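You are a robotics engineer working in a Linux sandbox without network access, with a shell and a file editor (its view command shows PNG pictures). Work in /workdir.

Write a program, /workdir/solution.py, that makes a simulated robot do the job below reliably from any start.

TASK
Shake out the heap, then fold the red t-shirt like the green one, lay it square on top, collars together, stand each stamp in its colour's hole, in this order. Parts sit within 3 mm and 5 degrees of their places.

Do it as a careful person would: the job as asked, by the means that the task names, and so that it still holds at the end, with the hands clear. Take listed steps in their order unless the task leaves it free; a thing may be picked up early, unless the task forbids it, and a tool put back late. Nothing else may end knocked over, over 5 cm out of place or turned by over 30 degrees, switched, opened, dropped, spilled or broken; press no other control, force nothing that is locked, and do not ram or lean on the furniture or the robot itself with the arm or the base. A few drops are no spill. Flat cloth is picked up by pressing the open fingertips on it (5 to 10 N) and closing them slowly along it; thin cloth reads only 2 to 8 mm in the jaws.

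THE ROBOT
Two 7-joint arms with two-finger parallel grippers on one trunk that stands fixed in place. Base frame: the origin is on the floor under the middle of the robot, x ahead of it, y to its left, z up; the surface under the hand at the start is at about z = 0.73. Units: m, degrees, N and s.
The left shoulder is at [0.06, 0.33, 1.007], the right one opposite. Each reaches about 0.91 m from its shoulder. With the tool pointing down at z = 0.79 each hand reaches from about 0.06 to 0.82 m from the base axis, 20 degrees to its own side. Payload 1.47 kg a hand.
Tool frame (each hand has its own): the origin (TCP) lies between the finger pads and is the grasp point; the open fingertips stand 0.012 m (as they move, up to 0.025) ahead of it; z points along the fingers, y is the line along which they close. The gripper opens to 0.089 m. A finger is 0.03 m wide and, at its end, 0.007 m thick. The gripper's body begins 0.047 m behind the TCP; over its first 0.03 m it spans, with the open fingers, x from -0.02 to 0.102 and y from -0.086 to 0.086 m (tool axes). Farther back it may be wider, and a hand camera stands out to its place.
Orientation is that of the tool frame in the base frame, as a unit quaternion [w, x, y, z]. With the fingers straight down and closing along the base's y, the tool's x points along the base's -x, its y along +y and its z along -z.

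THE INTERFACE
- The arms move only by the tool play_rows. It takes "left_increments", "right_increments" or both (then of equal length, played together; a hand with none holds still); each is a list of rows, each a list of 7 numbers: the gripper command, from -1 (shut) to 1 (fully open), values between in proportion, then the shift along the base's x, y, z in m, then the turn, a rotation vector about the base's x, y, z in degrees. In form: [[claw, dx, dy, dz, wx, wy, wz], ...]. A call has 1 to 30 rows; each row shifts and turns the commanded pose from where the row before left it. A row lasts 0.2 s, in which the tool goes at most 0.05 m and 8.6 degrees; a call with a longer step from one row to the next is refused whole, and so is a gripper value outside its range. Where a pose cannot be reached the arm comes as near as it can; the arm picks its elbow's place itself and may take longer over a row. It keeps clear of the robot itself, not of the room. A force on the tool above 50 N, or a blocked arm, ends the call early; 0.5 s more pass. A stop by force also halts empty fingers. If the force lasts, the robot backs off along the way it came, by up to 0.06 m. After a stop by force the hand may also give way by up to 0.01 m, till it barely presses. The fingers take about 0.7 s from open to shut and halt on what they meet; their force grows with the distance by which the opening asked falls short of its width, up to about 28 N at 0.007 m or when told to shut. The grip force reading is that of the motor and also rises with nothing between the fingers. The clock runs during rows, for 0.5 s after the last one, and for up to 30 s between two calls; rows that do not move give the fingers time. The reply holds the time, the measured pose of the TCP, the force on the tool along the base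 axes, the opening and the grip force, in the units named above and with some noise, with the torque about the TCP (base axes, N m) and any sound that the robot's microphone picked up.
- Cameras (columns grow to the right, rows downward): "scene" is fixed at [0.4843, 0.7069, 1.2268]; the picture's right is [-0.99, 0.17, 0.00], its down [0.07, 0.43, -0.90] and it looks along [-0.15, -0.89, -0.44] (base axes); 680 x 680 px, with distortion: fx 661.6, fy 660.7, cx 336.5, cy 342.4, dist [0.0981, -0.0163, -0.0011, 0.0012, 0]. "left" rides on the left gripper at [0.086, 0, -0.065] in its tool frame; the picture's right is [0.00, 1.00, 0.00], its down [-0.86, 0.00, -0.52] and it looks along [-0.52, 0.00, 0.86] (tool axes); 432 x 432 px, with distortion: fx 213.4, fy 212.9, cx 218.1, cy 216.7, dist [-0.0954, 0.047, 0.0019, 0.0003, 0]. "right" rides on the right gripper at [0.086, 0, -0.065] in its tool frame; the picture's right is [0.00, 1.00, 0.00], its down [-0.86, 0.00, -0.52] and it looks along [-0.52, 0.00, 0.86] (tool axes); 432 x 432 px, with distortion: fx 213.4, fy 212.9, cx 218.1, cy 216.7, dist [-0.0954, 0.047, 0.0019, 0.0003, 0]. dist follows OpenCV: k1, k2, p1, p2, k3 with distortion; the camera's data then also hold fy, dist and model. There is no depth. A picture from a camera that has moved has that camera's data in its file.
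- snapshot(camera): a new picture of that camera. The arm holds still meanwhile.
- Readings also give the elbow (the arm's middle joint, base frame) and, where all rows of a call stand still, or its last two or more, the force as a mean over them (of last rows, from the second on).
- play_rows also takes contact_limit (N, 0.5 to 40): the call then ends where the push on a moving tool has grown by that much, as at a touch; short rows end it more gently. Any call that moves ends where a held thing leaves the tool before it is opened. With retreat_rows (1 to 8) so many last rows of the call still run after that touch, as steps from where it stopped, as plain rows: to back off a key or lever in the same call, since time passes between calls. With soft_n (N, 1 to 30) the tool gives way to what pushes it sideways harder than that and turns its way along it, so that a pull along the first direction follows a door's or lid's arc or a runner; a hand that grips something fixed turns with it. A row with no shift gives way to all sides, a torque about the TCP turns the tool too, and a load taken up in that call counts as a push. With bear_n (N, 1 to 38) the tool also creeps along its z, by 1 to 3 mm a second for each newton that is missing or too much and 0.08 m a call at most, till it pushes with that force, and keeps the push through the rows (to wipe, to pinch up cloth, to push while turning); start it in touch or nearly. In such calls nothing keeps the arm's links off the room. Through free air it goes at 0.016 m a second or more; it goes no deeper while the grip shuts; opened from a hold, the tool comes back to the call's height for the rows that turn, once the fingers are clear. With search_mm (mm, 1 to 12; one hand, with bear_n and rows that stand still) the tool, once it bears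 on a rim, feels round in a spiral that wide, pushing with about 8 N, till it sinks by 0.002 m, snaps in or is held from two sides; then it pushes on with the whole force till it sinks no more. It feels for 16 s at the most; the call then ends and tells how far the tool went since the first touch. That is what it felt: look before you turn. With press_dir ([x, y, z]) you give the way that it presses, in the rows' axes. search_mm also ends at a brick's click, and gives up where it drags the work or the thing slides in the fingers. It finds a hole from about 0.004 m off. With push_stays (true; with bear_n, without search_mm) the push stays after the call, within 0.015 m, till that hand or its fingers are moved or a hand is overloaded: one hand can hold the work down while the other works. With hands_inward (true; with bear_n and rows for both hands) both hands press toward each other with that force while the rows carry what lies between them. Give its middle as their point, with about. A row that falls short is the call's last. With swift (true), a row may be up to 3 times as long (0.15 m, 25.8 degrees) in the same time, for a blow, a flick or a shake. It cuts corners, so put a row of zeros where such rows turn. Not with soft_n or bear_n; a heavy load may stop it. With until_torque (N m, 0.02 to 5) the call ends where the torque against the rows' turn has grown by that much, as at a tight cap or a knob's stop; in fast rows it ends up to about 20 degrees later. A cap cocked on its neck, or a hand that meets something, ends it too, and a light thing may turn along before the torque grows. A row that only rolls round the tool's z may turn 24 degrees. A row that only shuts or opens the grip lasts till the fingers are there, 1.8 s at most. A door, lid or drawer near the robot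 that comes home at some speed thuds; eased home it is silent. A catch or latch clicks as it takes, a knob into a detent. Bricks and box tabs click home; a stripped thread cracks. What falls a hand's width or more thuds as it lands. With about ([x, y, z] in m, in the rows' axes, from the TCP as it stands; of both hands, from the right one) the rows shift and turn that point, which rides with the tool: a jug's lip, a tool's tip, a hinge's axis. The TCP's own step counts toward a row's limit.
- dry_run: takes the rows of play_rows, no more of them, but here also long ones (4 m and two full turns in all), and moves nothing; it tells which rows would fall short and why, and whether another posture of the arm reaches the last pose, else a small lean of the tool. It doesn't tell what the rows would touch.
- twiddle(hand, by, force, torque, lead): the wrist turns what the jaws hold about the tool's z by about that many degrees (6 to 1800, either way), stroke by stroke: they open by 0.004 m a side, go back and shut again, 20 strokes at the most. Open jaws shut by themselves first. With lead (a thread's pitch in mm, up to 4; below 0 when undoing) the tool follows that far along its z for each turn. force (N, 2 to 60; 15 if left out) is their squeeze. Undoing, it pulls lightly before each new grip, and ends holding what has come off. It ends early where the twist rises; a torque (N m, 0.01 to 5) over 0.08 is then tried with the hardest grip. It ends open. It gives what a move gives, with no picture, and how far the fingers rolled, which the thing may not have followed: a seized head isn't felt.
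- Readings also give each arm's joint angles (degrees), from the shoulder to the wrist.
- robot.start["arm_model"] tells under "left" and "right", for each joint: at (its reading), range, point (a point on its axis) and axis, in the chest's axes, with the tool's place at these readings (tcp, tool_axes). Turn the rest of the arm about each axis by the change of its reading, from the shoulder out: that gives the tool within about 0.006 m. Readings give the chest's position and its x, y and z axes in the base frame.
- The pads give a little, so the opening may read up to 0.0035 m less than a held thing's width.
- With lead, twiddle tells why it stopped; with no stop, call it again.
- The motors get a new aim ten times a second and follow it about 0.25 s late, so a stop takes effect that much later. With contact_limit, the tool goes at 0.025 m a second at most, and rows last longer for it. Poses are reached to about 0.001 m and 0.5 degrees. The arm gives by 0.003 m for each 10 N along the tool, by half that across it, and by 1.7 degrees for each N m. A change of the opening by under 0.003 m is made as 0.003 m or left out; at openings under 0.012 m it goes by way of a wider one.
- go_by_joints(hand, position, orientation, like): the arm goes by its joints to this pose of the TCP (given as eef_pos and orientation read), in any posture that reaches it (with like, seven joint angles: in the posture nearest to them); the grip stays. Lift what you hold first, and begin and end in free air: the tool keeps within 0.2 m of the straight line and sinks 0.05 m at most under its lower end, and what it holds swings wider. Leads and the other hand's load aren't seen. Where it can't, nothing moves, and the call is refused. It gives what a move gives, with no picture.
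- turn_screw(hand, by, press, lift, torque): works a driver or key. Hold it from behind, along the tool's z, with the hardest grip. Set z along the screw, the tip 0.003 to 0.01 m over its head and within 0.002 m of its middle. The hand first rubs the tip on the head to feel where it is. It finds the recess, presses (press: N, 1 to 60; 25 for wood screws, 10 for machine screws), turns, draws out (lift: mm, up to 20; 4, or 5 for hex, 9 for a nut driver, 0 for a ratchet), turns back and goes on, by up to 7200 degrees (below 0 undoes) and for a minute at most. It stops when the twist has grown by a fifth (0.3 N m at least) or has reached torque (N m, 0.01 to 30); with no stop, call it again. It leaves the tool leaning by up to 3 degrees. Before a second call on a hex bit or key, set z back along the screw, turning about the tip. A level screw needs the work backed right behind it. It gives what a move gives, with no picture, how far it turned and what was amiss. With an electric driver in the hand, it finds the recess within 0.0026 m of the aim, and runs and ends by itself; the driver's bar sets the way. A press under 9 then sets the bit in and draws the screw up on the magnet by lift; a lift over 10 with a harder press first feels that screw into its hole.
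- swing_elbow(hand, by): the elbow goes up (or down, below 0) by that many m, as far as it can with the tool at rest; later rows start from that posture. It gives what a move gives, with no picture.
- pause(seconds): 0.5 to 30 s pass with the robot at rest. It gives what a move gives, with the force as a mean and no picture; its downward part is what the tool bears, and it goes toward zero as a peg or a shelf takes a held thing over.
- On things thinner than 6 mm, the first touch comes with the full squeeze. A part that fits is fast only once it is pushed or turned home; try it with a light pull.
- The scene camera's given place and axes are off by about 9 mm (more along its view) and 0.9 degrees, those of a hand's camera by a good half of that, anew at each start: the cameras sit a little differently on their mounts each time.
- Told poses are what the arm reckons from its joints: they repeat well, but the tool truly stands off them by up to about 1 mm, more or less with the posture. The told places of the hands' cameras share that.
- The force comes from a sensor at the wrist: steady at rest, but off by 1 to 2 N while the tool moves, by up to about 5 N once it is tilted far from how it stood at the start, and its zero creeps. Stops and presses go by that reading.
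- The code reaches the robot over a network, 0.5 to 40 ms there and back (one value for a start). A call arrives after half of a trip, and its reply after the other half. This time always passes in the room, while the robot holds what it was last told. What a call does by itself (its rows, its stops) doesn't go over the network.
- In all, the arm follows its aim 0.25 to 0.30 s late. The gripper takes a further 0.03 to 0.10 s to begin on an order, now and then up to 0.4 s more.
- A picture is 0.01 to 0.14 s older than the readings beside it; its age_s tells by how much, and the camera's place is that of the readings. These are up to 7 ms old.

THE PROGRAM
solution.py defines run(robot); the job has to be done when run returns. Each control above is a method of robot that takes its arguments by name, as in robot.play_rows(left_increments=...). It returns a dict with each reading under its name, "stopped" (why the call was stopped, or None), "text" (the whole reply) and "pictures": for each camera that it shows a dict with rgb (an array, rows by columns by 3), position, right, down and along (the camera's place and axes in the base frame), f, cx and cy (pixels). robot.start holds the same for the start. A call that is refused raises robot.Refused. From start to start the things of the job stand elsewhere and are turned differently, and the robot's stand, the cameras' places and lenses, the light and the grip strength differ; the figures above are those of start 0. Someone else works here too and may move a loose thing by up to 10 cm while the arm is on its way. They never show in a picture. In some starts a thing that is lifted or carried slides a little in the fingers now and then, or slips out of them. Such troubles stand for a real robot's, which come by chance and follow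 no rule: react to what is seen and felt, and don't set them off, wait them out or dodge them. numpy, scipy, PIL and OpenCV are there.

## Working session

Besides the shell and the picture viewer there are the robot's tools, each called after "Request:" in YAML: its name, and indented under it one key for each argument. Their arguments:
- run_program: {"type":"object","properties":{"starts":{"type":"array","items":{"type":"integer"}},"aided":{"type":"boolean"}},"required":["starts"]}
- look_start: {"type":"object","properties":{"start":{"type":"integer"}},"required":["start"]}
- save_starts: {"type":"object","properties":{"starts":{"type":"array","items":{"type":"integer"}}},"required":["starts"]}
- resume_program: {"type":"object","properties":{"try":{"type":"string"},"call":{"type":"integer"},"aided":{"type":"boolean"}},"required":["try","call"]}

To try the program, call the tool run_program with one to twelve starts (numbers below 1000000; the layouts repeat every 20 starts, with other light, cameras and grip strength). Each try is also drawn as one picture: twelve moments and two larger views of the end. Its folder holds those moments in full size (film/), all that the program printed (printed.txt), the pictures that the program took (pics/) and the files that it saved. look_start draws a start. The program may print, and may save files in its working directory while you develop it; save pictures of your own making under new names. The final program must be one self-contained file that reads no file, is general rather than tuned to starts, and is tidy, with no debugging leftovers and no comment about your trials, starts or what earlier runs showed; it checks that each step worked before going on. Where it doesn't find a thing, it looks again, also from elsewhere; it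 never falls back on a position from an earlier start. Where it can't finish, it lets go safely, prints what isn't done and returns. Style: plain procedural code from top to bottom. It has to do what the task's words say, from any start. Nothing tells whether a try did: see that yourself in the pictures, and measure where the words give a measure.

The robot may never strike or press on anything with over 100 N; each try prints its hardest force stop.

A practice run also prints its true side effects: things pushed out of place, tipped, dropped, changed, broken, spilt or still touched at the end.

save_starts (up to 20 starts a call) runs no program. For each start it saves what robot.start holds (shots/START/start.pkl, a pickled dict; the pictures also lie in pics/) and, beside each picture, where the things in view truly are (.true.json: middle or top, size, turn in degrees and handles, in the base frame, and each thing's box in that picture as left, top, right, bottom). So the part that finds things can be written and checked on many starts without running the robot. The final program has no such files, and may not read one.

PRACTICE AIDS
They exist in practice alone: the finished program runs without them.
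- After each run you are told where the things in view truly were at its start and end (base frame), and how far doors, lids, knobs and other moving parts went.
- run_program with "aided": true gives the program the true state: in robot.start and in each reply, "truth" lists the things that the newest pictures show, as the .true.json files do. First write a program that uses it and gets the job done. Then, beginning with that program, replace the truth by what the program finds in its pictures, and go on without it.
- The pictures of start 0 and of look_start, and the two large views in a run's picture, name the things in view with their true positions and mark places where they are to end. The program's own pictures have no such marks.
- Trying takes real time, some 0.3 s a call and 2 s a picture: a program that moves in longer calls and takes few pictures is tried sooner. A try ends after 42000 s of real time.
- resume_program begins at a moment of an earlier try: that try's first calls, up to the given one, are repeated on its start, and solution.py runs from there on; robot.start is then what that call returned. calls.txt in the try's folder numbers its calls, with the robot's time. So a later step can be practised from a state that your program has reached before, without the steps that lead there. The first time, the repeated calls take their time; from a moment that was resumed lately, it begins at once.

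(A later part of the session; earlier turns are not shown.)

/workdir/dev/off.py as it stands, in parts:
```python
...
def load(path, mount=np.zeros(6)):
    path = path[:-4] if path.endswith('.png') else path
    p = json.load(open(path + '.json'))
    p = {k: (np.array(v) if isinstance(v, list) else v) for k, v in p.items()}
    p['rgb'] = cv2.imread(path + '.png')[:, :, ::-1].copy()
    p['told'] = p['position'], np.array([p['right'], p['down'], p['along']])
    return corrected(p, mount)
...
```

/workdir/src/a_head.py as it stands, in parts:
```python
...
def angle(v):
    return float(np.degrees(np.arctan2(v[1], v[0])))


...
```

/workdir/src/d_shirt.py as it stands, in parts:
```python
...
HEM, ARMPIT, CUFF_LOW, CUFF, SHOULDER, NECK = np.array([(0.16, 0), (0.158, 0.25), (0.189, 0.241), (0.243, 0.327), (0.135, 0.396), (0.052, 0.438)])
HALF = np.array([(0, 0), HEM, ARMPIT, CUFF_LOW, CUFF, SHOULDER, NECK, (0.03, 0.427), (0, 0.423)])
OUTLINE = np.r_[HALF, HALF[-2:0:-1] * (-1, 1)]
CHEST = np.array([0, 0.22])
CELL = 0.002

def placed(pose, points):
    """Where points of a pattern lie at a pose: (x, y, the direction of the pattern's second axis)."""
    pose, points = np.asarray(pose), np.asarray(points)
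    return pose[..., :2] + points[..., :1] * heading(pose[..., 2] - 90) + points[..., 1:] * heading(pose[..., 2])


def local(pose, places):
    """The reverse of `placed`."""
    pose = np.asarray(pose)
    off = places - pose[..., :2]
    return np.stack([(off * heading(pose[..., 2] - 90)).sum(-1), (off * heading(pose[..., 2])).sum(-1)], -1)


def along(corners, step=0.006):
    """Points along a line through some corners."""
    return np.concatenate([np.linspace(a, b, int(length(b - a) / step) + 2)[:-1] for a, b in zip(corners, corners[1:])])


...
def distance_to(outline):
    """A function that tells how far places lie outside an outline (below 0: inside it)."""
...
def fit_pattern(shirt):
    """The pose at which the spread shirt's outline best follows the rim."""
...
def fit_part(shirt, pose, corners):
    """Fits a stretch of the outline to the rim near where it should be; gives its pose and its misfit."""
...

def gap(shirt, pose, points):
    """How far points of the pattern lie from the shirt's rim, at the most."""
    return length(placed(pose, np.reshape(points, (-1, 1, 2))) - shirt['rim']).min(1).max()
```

```bash
cd /workdir && cat dev/build.sh dev/ids.py dev/film.py dev/m_full.py dev/wrap.py dev/crep.py dev/off.py tmp/c1.py tmp/c2.py tmp/c4.py; cat dev/cfake.py
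```

```text
#!/bin/bash
# build.sh main.py : development build
cd /workdir; cat src/*.py dev/wrap.py "$@" > solution.py; python3 -m py_compile solution.py
IDS = {0: [0.3886, 0.0458, 1.0585, 0.3454, -0.3074, 0.9993], 1: [0.389, 0.043, 1.0975, 0.3915, -0.2467, 1.0209], 2: [0.3879, 0.0538, 1.0764, 0.3965, -0.3292, 1.0828], 3: [0.3856, 0.0679, 1.095, 0.4252, -0.3401, 1.0687], 4: [0.4532, 0.0911, 1.0097, 0.4329, -0.3128, 1.0463], 5: [0.3885, 0.0482, 1.0696, 0.3614, -0.3307, 1.0962], 6: [0.3895, 0.0411, 1.0727, 0.4519, -0.364, 1.0583], 7: [0.4598, 0.0507, 1.0012, 0.3957, -0.2399, 1.0878], 8: [0.4965, 0.0817, 0.989, 0.4352, -0.3103, 1.0589], 9: [0.4596, 0.0535, 1.0159, 0.4474, -0.4115, 1.0535], 10: [0.4573, 0.0714, 1.0444, 0.3926, -0.2449, 1.0711], 11: [0.3881, 0.0495, 1.0962, 0.4063, -0.3463, 1.0261], 12: [0.3902, 0.0356, 1.0975, 0.4439, -0.3675, 0.9922], 13: [0.4546, -0.0864, 1.0095, 0.3798, -0.5429, 1.0961], 14: [0.462, 0.0205, 1.097, 0.411, -0.3662, 1.0807], 15: [0.4436, 0.1321, 1.015, 0.4038, -0.2278, 1.0848], 16: [0.4513, 0.1027, 1.0211, 0.4144, -0.3021, 1.0583], 17: [0.4627, 0.0111, 1.0053, 0.3567, -0.3656, 1.0957], 18: [0.3899, 0.0323, 1.0977, 0.3737, -0.2731, 1.0704], 19: [0.3848, 0.0726, 1.0887, 0.377, -0.2687, 1.0864]}
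def which(robot):
    v = np.array(list(robot.start['left_eef_pos']) + list(robot.start['right_eef_pos']))
    return min(IDS, key=lambda k: np.linalg.norm(v - IDS[k]))
def peek(tag, *cameras):
    for camera in cameras or ('scene',):
        note('PEEK', tag)
        state['robot'].snapshot(camera=camera)
_let_go, _go, _shake, _by, _see, _pile, _fold = let_go, go, shake, by_its_end, see_shirt, see_pile, fold_side
def let_go(onward):
    peek('held')
    _let_go(onward)
def shake(hands, direction):
    done = _shake(hands, direction)
    peek('hang')
    return done
def go(*legs, **options):
    if state.get('film') and len(legs) > 4 and all(holding(h) for h in HANDS):
        cuts = [0] + [c for c in state['film'] if c < len(legs)] + [len(legs)]
        for a, b in zip(cuts, cuts[1:]):
            if not _go(*legs[a:b], **options):
                return False
            if b < len(legs):
                peek('way', 'scene', 'left')
        return True
    return _go(*legs, **options)
def by_its_end(shirt, pose, stations, bed):
    state['film'] = FILM.get(len(stations))
    done = _by(shirt, pose, stations, bed)
    state['film'] = None
    return done
def truth():
    t = state['robot'].truth.get('red t-shirt')
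    note('TRUE', t and {k: v for k, v in t.items() if k not in ('name', 'box')})
def see_shirt():
    shirt = _see()
    note('SEEN', 'shirt'); truth()
    return shirt
def see_pile(tint):
    pile = _pile(tint)
    note('SEEN', tint); truth()
    return pile
FILM = {12: (7, 9), 7: (3,), 10: (7,)}
LANES = [0, 1, 2, 3, 4, 5, 6, 7, 8, 9, 10, 13]
def job(robot):
    i = LANES.index(which(robot))
    P.update(way='AF'[i % 2], fold_hold=0.5 if i % 3 == 2 else 1.0, top_closing=45 * (i in (4, 5, 9, 10)), attempts=9)
    note('P', P)
    if get_ready(robot):
        print('shirt', fold_shirt())
        print('missing', stand_stamps())
def run(robot):
    guarded(job, robot)
# ================= development only
import pickle as _pickle
np.set_printoptions(precision=4, suppress=True, linewidth=250)
def note(*a):
    with open('log.txt', 'a') as f:
        print('  *', *[round(v, 4) if isinstance(v, float) else v for v in a], file=f)
class Logged:
    def __init__(s, robot):
        s.robot, s.start, s.Refused, s.n, s.t, s.truth = robot, robot.start, robot.Refused, 0, robot.start.get('t', 0), {}
        s.keep(robot.start)
        note('began', time.time())
    def keep(s, r):
        for th in r.get('truth', []):
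            s.truth[th['name']] = th
    def __getattr__(s, name):
        def f(**kw):
            t = time.time()
            try:
                r = getattr(s.robot, name)(**kw)
            except s.Refused as e:
                note('REFUSED', name, e); raise
            s.n += 1
            s.keep(r)
            with open('calls.pkl', 'ab') as o:
                _pickle.dump((name, kw, {k: v for k, v in r.items() if k != 'pictures'}, {k: state.get(k) for k in ('mount', 'white', 'wall', 'rings')}), o)
            with open('log.txt', 'a') as o:
                if 't' in r:
                    n = max([len(v) for k, v in kw.items() if k.endswith('increments')] + [0])
                    print('#%d %s n=%d t=%.1f dt=%.1f real=%.0f' % (s.n, name, n, r['t'], r['t'] - s.t, time.time() - t),
                          *[f"| {h[0]} {np.array(r[h+'_eef_pos'])} w={r[h+'_width']} F={r[h+'_force']} J={np.round(r[h+'_joint angles']).astype(int).tolist()}"
                            for h in HANDS if kw.get('hand') == h or h + '_increments' in kw], file=o)
                    s.t = r['t']
                    for line in r['text'].split('\n'):
                        if not line.startswith(('t:', 'left_', 'right_', 'chest', 'left joints allow', 'right joints allow')):
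                            print('   >', line, file=o)
                else:
                    print('#%d SNAP %s' % (s.n, kw.get('camera')), file=o)
            return r
        return f
def guarded(job, robot):
    import traceback
    robot = Logged(robot)
    try:
        job(robot)
    except Exception:
        note('CRASH', traceback.format_exc()); print('CRASH', traceback.format_exc()[-300:])
    note('ended', time.time())
"""Sheet of the shirt as seen after each step: crep.py RUN size first last lanes..."""
import sys, re; sys.path.insert(0,'/workdir/dev')
from off import *
def events(d):
    out, last, step, tag = [], None, 'heap', None
    for line in open(d + '/log.txt'):
        m = re.match(r'#(\d+) SNAP (\w+)', line)
        if m:
            last = int(m[1])
            if tag: out.append((last, 'peek ' + tag + ' ' + m[2])); tag = None
        elif '* PEEK' in line: tag = line.split()[2]
        elif '* STEP' in line: w = line.split(); step = w[2] + ('' if w[3] == 'True' else ' X')
        elif '* SEEN' in line: out.append((last, 'seen ' + line.split()[2] + ' ' + step)); step = '?'
    return out
def topview(p, label, centre, half=0.33, z=0.734, res=0.0015, marks=True):
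    lo, hi = np.array(centre) - half, np.array(centre) + half
    im = bgr(colours_at(p, grid(lo, hi, res), z))[::-1, ::-1].copy()
    pix = lambda q: np.round(np.c_[(hi[1] - q[:, 1]) / res, (hi[0] - q[:, 0]) / res]).astype(np.int32)
    t = p['truth'].get('red t-shirt')
    if t and marks and 'own_corners' in t:
        for q, c in zip(pix(np.array(t['own_corners'] + [t['neck']])), [(255, 255, 0)] * 2 + [(0, 255, 0)] * 2 + [(255, 0, 0)]): cv2.circle(im, tuple(q), 4, c, -1)
        label += ' %.0f%%' % (100 * t['lies_open'])
    cv2.putText(im, label, (3, 24), 0, 0.85, (0, 255, 255), 2)
    return im, pix
if __name__ == '__main__':
    run, size, a, b = sys.argv[1], *map(int, sys.argv[2:5]); rows = []
    for k in sys.argv[5:]:
        d = f'runs/{run}_start{k}'; S = shots(d); ev = [e for e in events(d) if e[1].startswith('seen shirt')]
        rows.append([topview(S[n], f'{k}#{n} ' + lab[11:], (0.49, 0.27 - 0.15 * (int(k) % 20 == 13)), 0.36)[0] for n, lab in ev[a:b]])
    sheet(rows, 'tmp/a.png', size)
"""Offline access to the program's functions and to saved pictures."""
import sys, glob, json, pickle, os
sys.path.insert(0, '/workdir/dev')
import numpy as np, cv2
np.set_printoptions(precision=4, suppress=True, linewidth=220)
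def note(*a, **k): pass
for _f in sorted(glob.glob('/workdir/src/*.py')):
    exec(compile(open(_f).read(), _f, 'exec'))
from sheet import sheet
def load(path, mount=np.zeros(6)):
    path = path[:-4] if path.endswith('.png') else path
    p = json.load(open(path + '.json'))
    p = {k: (np.array(v) if isinstance(v, list) else v) for k, v in p.items()}
    p['rgb'] = cv2.imread(path + '.png')[:, :, ::-1].copy()
    p['told'] = p['position'], np.array([p['right'], p['down'], p['along']])
    return corrected(p, mount)
def bgr(rgb, gain=None):
    gain = gain or 130 / max(np.percentile(rgb.max(-1), 70), 1)
    return np.clip(rgb[..., ::-1] * gain, 0, 255).astype(np.uint8).copy()
def calls(d):
    f = open(d + '/calls.pkl', 'rb'); out = []
    while True:
        try: out.append(pickle.load(f))
        except EOFError: return out
def shots(d):
    """{call number: picture as the program had it (with 'truth')}"""
    cs = calls(d); files = [f for f in sorted(glob.glob(d + '/pics/*.png')) if '/000_' not in f]
    out = {}
    snaps = [(i + 1, c) for i, c in enumerate(cs) if c[0] == 'snapshot']
    for (n, c), f in zip(snaps, files):
        cam = c[1]['camera']; st = c[3]
        p = load(f, st['mount'].get(cam, np.zeros(6))); p['white'] = (st['white'] or {}).get(cam); p['cam'] = cam
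        p['truth'] = {t['name']: t for t in c[2].get('truth', [])}; p['rings'] = st['rings']
        out[n] = p
    return out
def use_model(k):
    st = pickle.load(open(f'/workdir/shots/{k % 20}/start.pkl', 'rb'))
    state.update(reply=st, model=st['arm_model'], chest=np.array(st['chest position']), wall=-0.48 - 0.2 * (k % 20 == 13))
    state['aim'] = {h: measured(h, at(yaw=0, width=WIDE)) for h in HANDS}
    return st
import sys; sys.path.insert(0,'/workdir/dev')
from crep import *
run=sys.argv[1]; size=int(sys.argv[2]); rows=[]
for spec in sys.argv[3:]:
    k,n=map(int,spec.split('#')); d=f'runs/{run}_start{k}'; S=shots(d); ev=events(d)
    i=[e[0] for e in ev].index(n); j=i-1
    while not ev[j][1].startswith('seen'): j-=1
    row=[]
    for m,lab in ev[j:i+1]:
        if lab.startswith('seen'):
            c=np.array(S[m]['truth']['red t-shirt']['centre'][:2]); row.append(topview(S[m],f'{k}#{m} '+lab[11:],c,0.33)[0])
        else:
            im=bgr(S[m]['rgb']); cv2.putText(im,lab[5:],(3,24),0,0.85,(0,255,255),2); row.append(im)
    rows.append(row)
sheet(rows,'tmp/a.png',size)
import sys; sys.path.insert(0,'/workdir/dev')
from crep import *
import pickle
data=[]
for d in sorted(glob.glob('runs/%s_start*'%sys.argv[1]),key=lambda d:int(d.split('start')[1])):
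    k=int(d.split('start')[1]); S=shots(d); last=None
    for n,lab in events(d):
        if not lab.startswith('seen shirt') or lab.endswith('X'): continue
        p=S[n]; t=p['truth']['red t-shirt']
        sh=garment(p,t['centre'][:2],0.734,'red')
        data.append(dict(k=k,n=n,lab=lab[11:],shirt=sh,t=t,p=p))
pickle.dump(data,open('tmp/states%s.pkl'%sys.argv[1],'wb')); print(len(data))
import sys; sys.path.insert(0,'/workdir/dev')
from crep import *
data=pickle.load(open('tmp/states011.pkl','rb')); ims=[]
CORNER=np.array([(0.04,0),HEM,(0.159,0.15)]); COLLAR=np.r_[[(0.12,0.404)],HALF[6:],HALF[-2:5:-1]*(-1,1),[(-0.12,0.404)]]
for e in data:
    sh=e['shirt']; A=len(sh['cloth'])*CELL**2
    if not eval(sys.argv[1]): continue
    t=time.time(); pose=fit_pattern(sh)
    im,pix=topview(e['p'],'%d#%d %s'%(e['k'],e['n'],e['lab'][:4]),sh['cloth'].mean(0),0.3)
    cv2.polylines(im,[pix(placed(pose,OUTLINE))],True,(160,160,160))
    for c in (CORNER,CORNER*(-1,1),COLLAR):
        q,m=fit_part(sh,pose,c); cv2.polylines(im,[pix(placed(q,c))],False,(0,255,0) if m<0.003 else (0,200,255) if m<0.005 else (255,0,255),1)
        cv2.putText(im,'%.1f'%(m*1000),tuple(pix(placed(q,c.mean(0)[None]*0.8+0.2*CHEST))[0]-(20,0)),0,0.7,(255,255,255),2)
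    share=np.mean(np.abs(distance_to(OUTLINE)(local(pose,sh['rim'])))<0.008)
    cv2.putText(im,'A=%.3f s=%.2f p=%d'%(A,share,len(sh['print'])),(3,390),0,0.8,(0,255,255),2); ims.append(im)
print(len(ims),time.time()-t)
sheet([ims[i:i+6] for i in range(0,len(ims),6)],'tmp/a.png',320)
"""Kinematic robot + a crude one-layer cloth + flat-shaded pictures: for code paths only."""
import sys; sys.path.insert(0, '/workdir/dev')
import off
from kfake import *
from scipy.spatial import Delaunay
WHITE = np.array([200., 195, 185])
def paint(t, v=0.55): return tuple(float(x) for x in np.array(dict(zip(COLOURS, TINTS), wood=WOOD, white=np.ones(3) / 3)[t]) * 3 * WHITE * v)
class CFake(KFake):
    def __init__(s, k, seed=0, flat=None):
        super().__init__(k)
        s.dy = -0.2 * (k == 13); rng = np.random.default_rng(seed)
        rim = along(np.r_[OUTLINE, OUTLINE[:1]], 0.02); poly = OUTLINE.astype(np.float32)
        G = grid((-0.24, 0.0), (0.25, 0.42), 0.02).reshape(-1, 2)
        G = G[[cv2.pointPolygonTest(poly, tuple(map(float, p)), True) > 0.011 for p in G]]
        s.uv = np.r_[rim, G]; T = Delaunay(s.uv + rng.normal(0, 1e-5, s.uv.shape)).simplices
        s.T = T[[cv2.pointPolygonTest(poly, tuple(map(float, p)), True) > 0.0005 for p in s.uv[T].mean(1)]]
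        E = np.unique(np.sort(np.r_[s.T[:, :2], s.T[:, 1:], s.T[:, ::2]], 1), axis=0)
        n = len(s.uv); s.E = E; s.L = length(s.uv[E[:, 0]] - s.uv[E[:, 1]])
        D = np.zeros((len(E), n)); D[np.arange(len(E)), E[:, 0]] = 1; D[np.arange(len(E)), E[:, 1]] = -1
        import scipy.sparse as sp
        s.k = 150.; s.Dt = sp.csr_matrix(D.T); s.A = np.eye(n) + s.k * D.T @ D
        s.pins = {}; s.factor()
        if flat is not None:
            s.x = np.c_[placed(flat, s.uv), np.full(n, TABLE)]
        else:
            p = s.uv - (0, 0.2)
            for _ in range(3):
                d = heading(rng.uniform(0, 360)); c = np.median(p @ d); p = p - 2 * np.maximum(p @ d - c - 0.02, 0)[:, None] * d
            s.x = np.c_[p - p.mean(0) + (0.42, 0.155 + s.dy), np.full(n, TABLE)]
        s.v = np.zeros((n, 3)); s.awake = 0; s.cost = 0; s.film = []; s.prev = {}
    def factor(s):
        s.idx = np.concatenate([p[0] for p in s.pins.values()] + [np.zeros(0, int)]).astype(int)
        A = s.A.copy(); A[s.idx, s.idx] += 3000; s.inv = np.linalg.inv(A).astype(np.float32)
    def width(s, h): return s.w[h] if s.w[h] > 0.005 else 0.004 * (h in s.pins)
    def row(s, kw):
        for h in HANDS:
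            if s.w[h] < 0.005 and s.prev.get(h, (0, 0, 1))[2] >= 0.005:
                q = s.R[h].inv().apply(s.x - s.p[h])
                idx = np.where((np.abs(q[:, 0]) < 0.017) & (np.abs(q[:, 1]) < 0.019) & (q[:, 2] < 0.04) & (q[:, 2] > 0))[0]
                if len(idx): s.pins[h] = idx, q[idx] * (1, 0.9, 1); s.factor()
            if s.w[h] > 0.005 and h in s.pins: del s.pins[h]; s.factor()
        now = {h: s.R[h].apply(q) + s.p[h] for h, (i, q) in s.pins.items()}
        s.awake = 6 if s.pins else s.awake - 1
        if s.awake > 0:
            s.cost += 0.2; goal = np.concatenate(list(now.values()) + [np.zeros((0, 3))]); was = s.x[s.idx].copy(); N = 12; dt = 0.2 / N
            for i in range(N):
                y = s.x + dt * s.v * 0.95 + (0, 0, -9.8 * dt * dt); x = y.copy(); tgt = was + (goal - was) * (i + 1) / N; f = np.zeros_like(x)
                for it in range(8):
                    d = x[s.E[:, 0]] - x[s.E[:, 1]]; l = length(d) + 1e-9
                    b = y + f + s.k * (s.Dt @ (d * (s.L / l)[:, None])); b[s.idx] += 3000 * tgt
                    x = s.x + s.inv @ (b - s.A @ s.x - np.bincount(s.idx, minlength=len(x))[:, None] * 3000 * s.x).astype(np.float32)
                    f[:, 2] = np.maximum(f[:, 2] + (TABLE - x[:, 2]) * 1.0, 0)
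                    t = f[:, :2] - (x - s.x)[:, :2]; f[:, :2] = t * np.minimum(1, 0.6 * f[:, 2] / (length(t) + 1e-12))[:, None]
                x[:, 2] = np.maximum(x[:, 2], TABLE)
                s.v = (x - s.x) / dt; s.x = x
        else: s.v *= 0
        s.prev = {h: (0, 0, s.w[h]) for h in HANDS}
        if kw.get('contact_limit') and len(s.pins) == 2:
            m = [s.uv[s.pins[h][0]].mean(0) for h in HANDS]
            if length(now['left'].mean(0) - now['right'].mean(0)) > length(m[0] - m[1]): return 'touch'
    def snapshot(s, camera):
        p = s.camera(camera); p['place'] = p['position']; p['axes'] = np.array([p['right'], p['down'], p['along']])
        im = np.zeros((432, 432, 3), np.uint8); im[:] = paint('wood')
        def fill(xy, z, col):
            px = project(p, xy, z)
            if px.min() > -2000: cv2.fillPoly(im, [np.round(px * 16).astype(np.int32)], col, cv2.LINE_AA, 4)
        box = lambda c, a, b: along(np.array(c) + np.array([(-a, -b), (a, -b), (a, b), (-a, b), (-a, -b)]), 0.02)
        disc = lambda c, r: np.array(c) + r * heading(np.arange(0, 360, 10))
        fill(box((0.367, -0.128 + s.dy), 0.145, 0.025), STRIP_Z, paint('white', 1))
        for i, c in enumerate(COLOURS): fill(disc((0.482 - 0.0462 * i, -0.128 + s.dy), 0.02), STRIP_Z, paint(c))
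        fill(box((0.367, -0.268 + s.dy), 0.108, 0.088), STRIP_Z - 0.004, paint('green')); fill(disc((0.325, -0.268 + s.dy), 0.04), STRIP_Z, paint('white', 1))
        X = s.x[s.T]; U = s.uv[s.T]
        cr = lambda a: (a[:, 1, 0] - a[:, 0, 0]) * (a[:, 2, 1] - a[:, 0, 1]) - (a[:, 1, 1] - a[:, 0, 1]) * (a[:, 2, 0] - a[:, 0, 0])
        front = cr(X) * cr(U) < 0; flake = front & (length(U.mean(1) - (0, 0.26)) < 0.045)
        for i in np.argsort(flake): fill(X[i, :, :2], X[i, :, 2] + 0.004, paint('white', 1) if flake[i] else paint('red', 0.5 if front[i] else 0.35))
        for side in (1, -1):
            c = np.array([(a, side * (s.w[camera] / 2 + b), c) for a in (-0.015, 0.015) for b in (0, 0.012) for c in (-0.03, 0.018)])
            c = s.R[camera].apply(c) + s.p[camera]; px = project(p, c[:, :2], c[:, 2]); px = px[px.min(1) > -2000]
            if len(px) > 2: cv2.fillConvexPoly(im, cv2.convexHull(px.astype(np.int32)), (25, 25, 25))
        p['rgb'] = im
        if s.p[camera][2] > 1.0: s.film.append(im[..., ::-1].copy())
        return dict(pictures={camera: p})
def start(k, seed=0, flat=None):
    r = CFake(k, seed, flat); st = r.start
    state.clear()
    state.update(robot=r, reply=r.reply(), model=st['arm_model'], chest=np.array(st['chest position']), mount={h: np.zeros(6) for h in HANDS},
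                 white={h: WHITE for h in HANDS}, wall=-0.484 + r.dy, began=time.time(),
                 rings={c: np.array((0.482 - 0.0462 * i, -0.128 + r.dy)) for i, c in enumerate(COLOURS)})
    state['aim'] = {h: measured(h, at(yaw=0, width=WIDE)) for h in HANDS}
    for h in HANDS:
        room, plan = best_plan({h: [from_home(h, at(HOME[h][:2], HOME[h][2], 180, (0, 0), WIDE))]}); begin_plan(plan)
    return r
def verbose(*a):
    print(*[round(v, 4) if isinstance(v, float) else v for v in a], flush=True)
if __name__ == '__main__':
    k, seed = int(sys.argv[1]), int(sys.argv[2])
    show = ('SHIRT', 'STEP', 'FOLDED', 'PILE', 'LAID', 'stretched', 'option')
    off.note = lambda *a: verbose(*(a[:3] if a[0] == 'option' else a)) if a[0] in show else None
    flat = [float(v) for v in sys.argv[3:]] or None
    P.update(eval(os.environ.get('P', '{}')))
    r = start(k, seed, flat); t = time.time()
    da = off.draw_aside
    def cheat(shirt, pose, side):
        ok = da(shirt, pose, side); u = r.uv - r.uv.mean(0); x = r.x[:, :2] - r.x[:, :2].mean(0)
        th = np.degrees(np.arctan2((u[:, 0] * x[:, 1] - u[:, 1] * x[:, 0]).sum(), (u * x).sum())) + 90
        r.x[:, :2] = placed((*r.x[:, :2].mean(0), th), u); return ok
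    off.draw_aside = cheat
    try: fold_shirt()
    finally:
        print('cloth s', round(r.cost), 'robot s', round(r.r['t']), 'real', round(time.time() - t), 'worst', np.min(r.worst, 0)[:3], np.max(r.worst, 0)[3])
        sheet([r.film[i:i + 7] for i in range(0, len(r.film), 7)], '/workdir/tmp/f%d.png' % seed, 260)
```

```bash
cd /workdir && python3 tmp/c4.py "A>0.06"; ls runs | tail -14; cat runs/011_start0/log.txt | grep -A0 "TRUE" | head -3
```

```text
58 1.0896358489990234
010_start53
010_start8
011_start0
011_start1
011_start10
011_start13
011_start2
011_start3
011_start4
011_start5
011_start6
011_start7
011_start8
011_start9
  * TRUE {'centre': [0.429, 0.168, 0.758], 'corners': [[0.328, 0.217, 0.741], [0.348, 0.072, 0.737], [0.523, 0.135, 0.768], [0.53, 0.232, 0.742]], 'top_z': 0.803, 'own_corners': [[0.465, 0.223, 0.732], [0.373, 0.222, 0.732], [0.338, 0.201, 0.731], [0.52, 0.186, 0.731]], 'lies_open': 0.2, 'neck': [0.379, 0.08, 0.732]}
--
  * TRUE {'centre': [0.421, 0.342, 0.747], 'corners': [[0.333, 0.177, 0.738], [0.434, 0.182, 0.732], [0.478, 0.536, 0.733], [0.435, 0.556, 0.739]], 'top_z': 0.786, 'own_corners': [[0.507, 0.366, 0.733], [0.364, 0.227, 0.731], [0.384, 0.163, 0.733], [0.441, 0.504, 0.731]], 'lies_open': 0.32, 'neck': [0.477, 0.298, 0.762]}
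```

View /workdir/tmp/a.png

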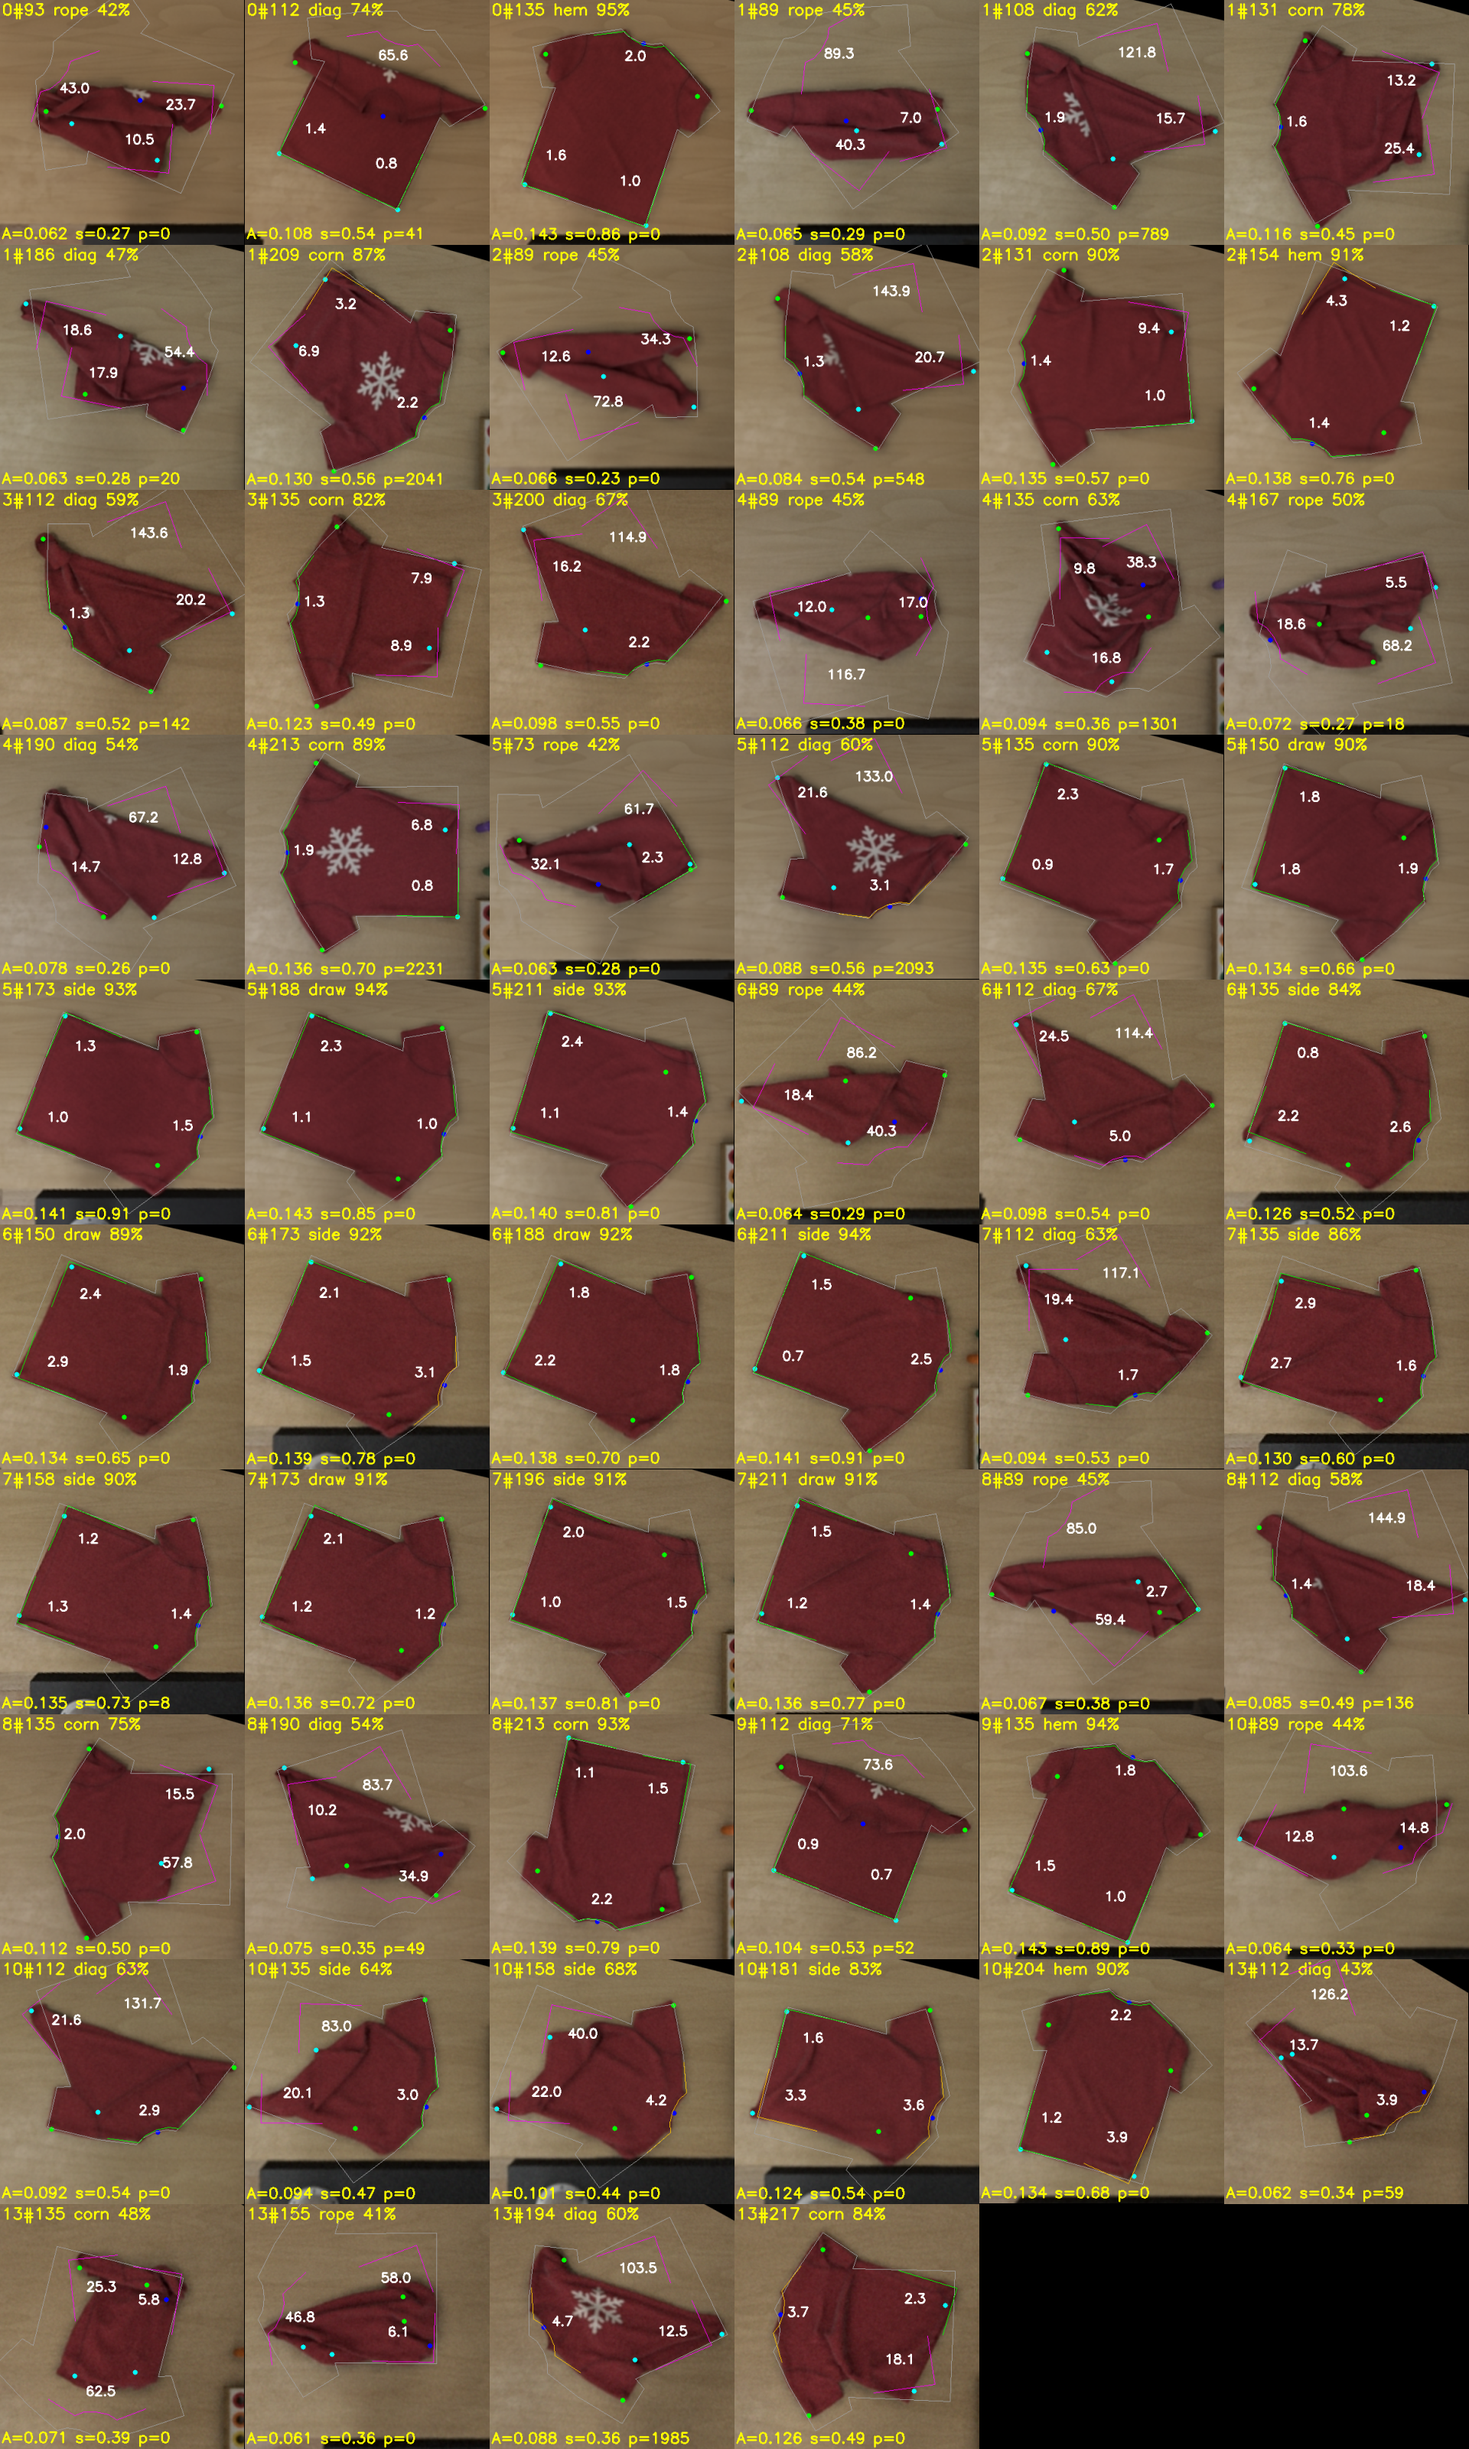

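```bash
cd /workdir && python3 - <<'EOF'
import re
p='src/d_shirt.py'; s=open(p).read()
s=s.replace("CHEST = np.array([0, 0.22])\n","""CORNER = np.array([(0.04, 0), HEM, (0.159, 0.15)])
COLLAR = np.r_[[(0.12, 0.404)], OUTLINE[6:11], [(-0.12, 0.404)]]
CHEST, THROAT, SLEEVE = np.array([(0, 0.22), HALF[-1], (0.19, 0.361)])
""")
s=s[:s.index("def gap(shirt")]+'''def survey(shirt):
    """Adds to a seen shirt its pose, which of its parts lie clean, and how far it is from lying spread."""
    pose, area = fit_pattern(shirt), len(shirt['cloth']) * CELL ** 2
    fits = {side: fit_part(shirt, pose, CORNER * (side, 1)) for side in (1, -1)}
    collar, collar_misfit = fit_part(shirt, pose, COLLAR)
    hems = {side: placed(fit, HEM * (side, 1)) for side, (fit, misfit) in fits.items() if misfit < 0.0045 and area > 0.07}
    shirt.update(area=area, hems=hems, collar=collar if collar_misfit < 0.0055 and area > 0.07 else None, misfit=1.0)
    if len(hems) == 2 and shirt['collar'] is not None:
        foot = (hems[1] + hems[-1]) / 2
        pose = np.r_[foot, angle(placed(collar, THROAT) - foot)]
        body = np.r_[along(CORNER), along(CORNER * (-1, 1)), along(COLLAR)]
        shirt['misfit'] = np.sqrt(np.mean(distance_to(shirt['rim'])(placed(pose, body)) ** 2))
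    shirt['pose'], across = pose, local(pose, shirt['rim'])[:, 0]
    shirt['sleeves'] = {side: (side * across).max() for side in (1, -1)}
    return shirt
'''
open(p,'w').write(s)
EOF
cat > tmp/c6.py <<'EOF'
import sys; sys.path.insert(0,'/workdir/dev')
from crep import *
data=pickle.load(open('tmp/states%s.pkl'%sys.argv[1],'rb'))
print(COLLAR)
for e in data:
    sh=survey(e['shirt'])
    if sh['hems'] or sh['collar'] is not None:
        print('%2d#%d %-9s open %.2f A %.3f hems %s collar %s misfit %.1f sleeves %.3f %.3f'%(e['k'],e['n'],e['lab'],e['t']['lies_open'],sh['area'],list(sh['hems']),sh['collar'] is not None,1000*sh['misfit'],*sh['sleeves'].values()),sh['pose'])
EOF
python3 tmp/c6.py 011
```

```text
[[ 0.12   0.404]
 [ 0.052  0.438]
 [ 0.03   0.427]
 [ 0.     0.423]
 [-0.03   0.427]
 [-0.052  0.438]
 [-0.12   0.404]]
 0#112 diagonal  open 0.74 A 0.108 hems [1, -1] collar False misfit 1000.0 sleeves 0.255 0.234 [  0.3892   0.371  334.    ]
 0#135 hem       open 0.95 A 0.143 hems [1, -1] collar True misfit 3.1 sleeves 0.206 0.225 [  0.2569   0.3308 -20.3408]
 1#108 diagonal  open 0.62 A 0.092 hems [] collar True misfit 1000.0 sleeves 0.207 0.243 [  0.6948   0.0224 114.    ]
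 1#131 corner    open 0.78 A 0.116 hems [] collar True misfit 1000.0 sleeves 0.222 0.253 [ 0.6181 -0.0504 88.    ]
 1#209 corner    open 0.87 A 0.130 hems [-1] collar True misfit 1000.0 sleeves 0.247 0.231 [  0.7745   0.3655 232.    ]
 2#108 diagonal  open 0.58 A 0.084 hems [] collar True misfit 1000.0 sleeves 0.210 0.244 [  0.718    0.0179 116.    ]
 2#131 corner    open 0.90 A 0.135 hems [-1] collar True misfit 1000.0 sleeves 0.241 0.242 [ 0.6364 -0.007  94.    ]
 2#154 hem       open 0.91 A 0.138 hems [1, -1] collar True misfit 10.9 sleeves 0.215 0.198 [  0.7739   0.1394 155.6059]
 3#112 diagonal  open 0.59 A 0.087 hems [] collar True misfit 1000.0 sleeves 0.229 0.245 [  0.7539   0.0616 122.    ]
 3#135 corner    open 0.82 A 0.123 hems [] collar True misfit 1000.0 sleeves 0.209 0.259 [  0.5691  -0.0237 437.    ]
 3#200 diagonal  open 0.67 A 0.098 hems [] collar True misfit 1000.0 sleeves 0.241 0.248 [  0.8107   0.3233 200.    ]
 4#213 corner    open 0.89 A 0.136 hems [-1] collar True misfit 1000.0 sleeves 0.223 0.249 [ 0.6282 -0.0554 90.    ]
 5#112 diagonal  open 0.60 A 0.088 hems [] collar True misfit 1000.0 sleeves 0.243 0.234 [  0.8311   0.2784 198.    ]
 5#135 corner    open 0.90 A 0.135 hems [1, -1] collar True misfit 8.4 sleeves 0.255 0.160 [   0.7195    0.363  -110.2796]
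 5#150 draw      open 0.90 A 0.134 hems [1, -1] collar True misfit 10.3 sleeves 0.248 0.159 [   0.5583    0.4533 -107.9628]
 5#173 side      open 0.93 A 0.141 hems [1, -1] collar True misfit 4.1 sleeves 0.184 0.240 [   0.4661    0.4503 -111.6825]
 5#188 draw      open 0.94 A 0.143 hems [1, -1] collar True misfit 5.3 sleeves 0.195 0.244 [   0.6155    0.4334 -111.1632]
 5#211 side      open 0.93 A 0.140 hems [1, -1] collar True misfit 3.2 sleeves 0.252 0.161 [   0.6879    0.3706 -106.5624]
 6#112 diagonal  open 0.67 A 0.098 hems [] collar True misfit 1000.0 sleeves 0.242 0.248 [  0.8183   0.2627 189.    ]
 6#135 side      open 0.84 A 0.126 hems [1, -1] collar True misfit 16.4 sleeves 0.164 0.246 [   0.4656    0.4328 -112.1135]
 6#150 draw      open 0.89 A 0.134 hems [1, -1] collar True misfit 13.1 sleeves 0.175 0.247 [   0.6215    0.432  -111.9518]
 6#173 side      open 0.92 A 0.139 hems [1, -1] collar True misfit 5.3 sleeves 0.174 0.247 [   0.4524    0.4397 -113.0312]
 6#188 draw      open 0.92 A 0.138 hems [1, -1] collar True misfit 8.3 sleeves 0.184 0.248 [   0.6281    0.4355 -112.6031]
 6#211 side      open 0.94 A 0.141 hems [1, -1] collar True misfit 4.0 sleeves 0.251 0.165 [   0.6965    0.3724 -109.3843]
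 7#112 diagonal  open 0.63 A 0.094 hems [] collar True misfit 1000.0 sleeves 0.241 0.236 [  0.8176   0.2881 197.    ]
 7#135 side      open 0.86 A 0.130 hems [1, -1] collar True misfit 12.5 sleeves 0.162 0.249 [   0.4444    0.4619 -106.5712]
 7#158 side      open 0.90 A 0.135 hems [1, -1] collar True misfit 8.4 sleeves 0.173 0.242 [   0.448     0.4362 -111.2704]
 7#173 draw      open 0.91 A 0.136 hems [1, -1] collar True misfit 9.2 sleeves 0.171 0.243 [   0.6198    0.4293 -111.5858]
 7#196 side      open 0.91 A 0.137 hems [1, -1] collar True misfit 5.3 sleeves 0.249 0.165 [   0.6915    0.3682 -107.9605]
 7#211 draw      open 0.91 A 0.136 hems [1, -1] collar True misfit 7.6 sleeves 0.242 0.170 [   0.5568    0.4464 -108.8593]
 8#112 diagonal  open 0.58 A 0.085 hems [] collar True misfit 1000.0 sleeves 0.203 0.243 [  0.7282   0.0186 113.    ]
 8#135 corner    open 0.75 A 0.112 hems [] collar True misfit 1000.0 sleeves 0.224 0.254 [ 0.6088 -0.0581 89.    ]
 8#213 corner    open 0.93 A 0.139 hems [1, -1] collar True misfit 4.5 sleeves 0.208 0.195 [  0.8043   0.1282 169.9909]
 9#112 diagonal  open 0.71 A 0.104 hems [1, -1] collar False misfit 1000.0 sleeves 0.249 0.251 [  0.3841   0.3238 338.    ]
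 9#135 hem       open 0.94 A 0.143 hems [1, -1] collar True misfit 3.7 sleeves 0.231 0.208 [  0.2585   0.3421 -22.212 ]
10#112 diagonal  open 0.63 A 0.092 hems [] collar True misfit 1000.0 sleeves 0.241 0.238 [  0.8376   0.328  199.    ]
10#135 side      open 0.64 A 0.094 hems [] collar True misfit 1000.0 sleeves 0.166 0.244 [  0.472    0.4558 249.    ]
10#158 side      open 0.68 A 0.101 hems [] collar True misfit 1000.0 sleeves 0.165 0.246 [  0.4562   0.4537 248.    ]
10#181 side      open 0.83 A 0.124 hems [1, -1] collar True misfit 15.9 sleeves 0.154 0.249 [   0.4341    0.4486 -108.1443]
10#204 hem       open 0.90 A 0.134 hems [1, -1] collar True misfit 9.4 sleeves 0.189 0.194 [  0.2568   0.3151 -18.2279]
13#194 diagonal  open 0.60 A 0.088 hems [] collar True misfit 1000.0 sleeves 0.227 0.196 [  0.6989  -0.1369 116.    ]
13#217 corner    open 0.84 A 0.126 hems [1] collar True misfit 1000.0 sleeves 0.239 0.210 [  0.6138  -0.2324 448.    ]
```

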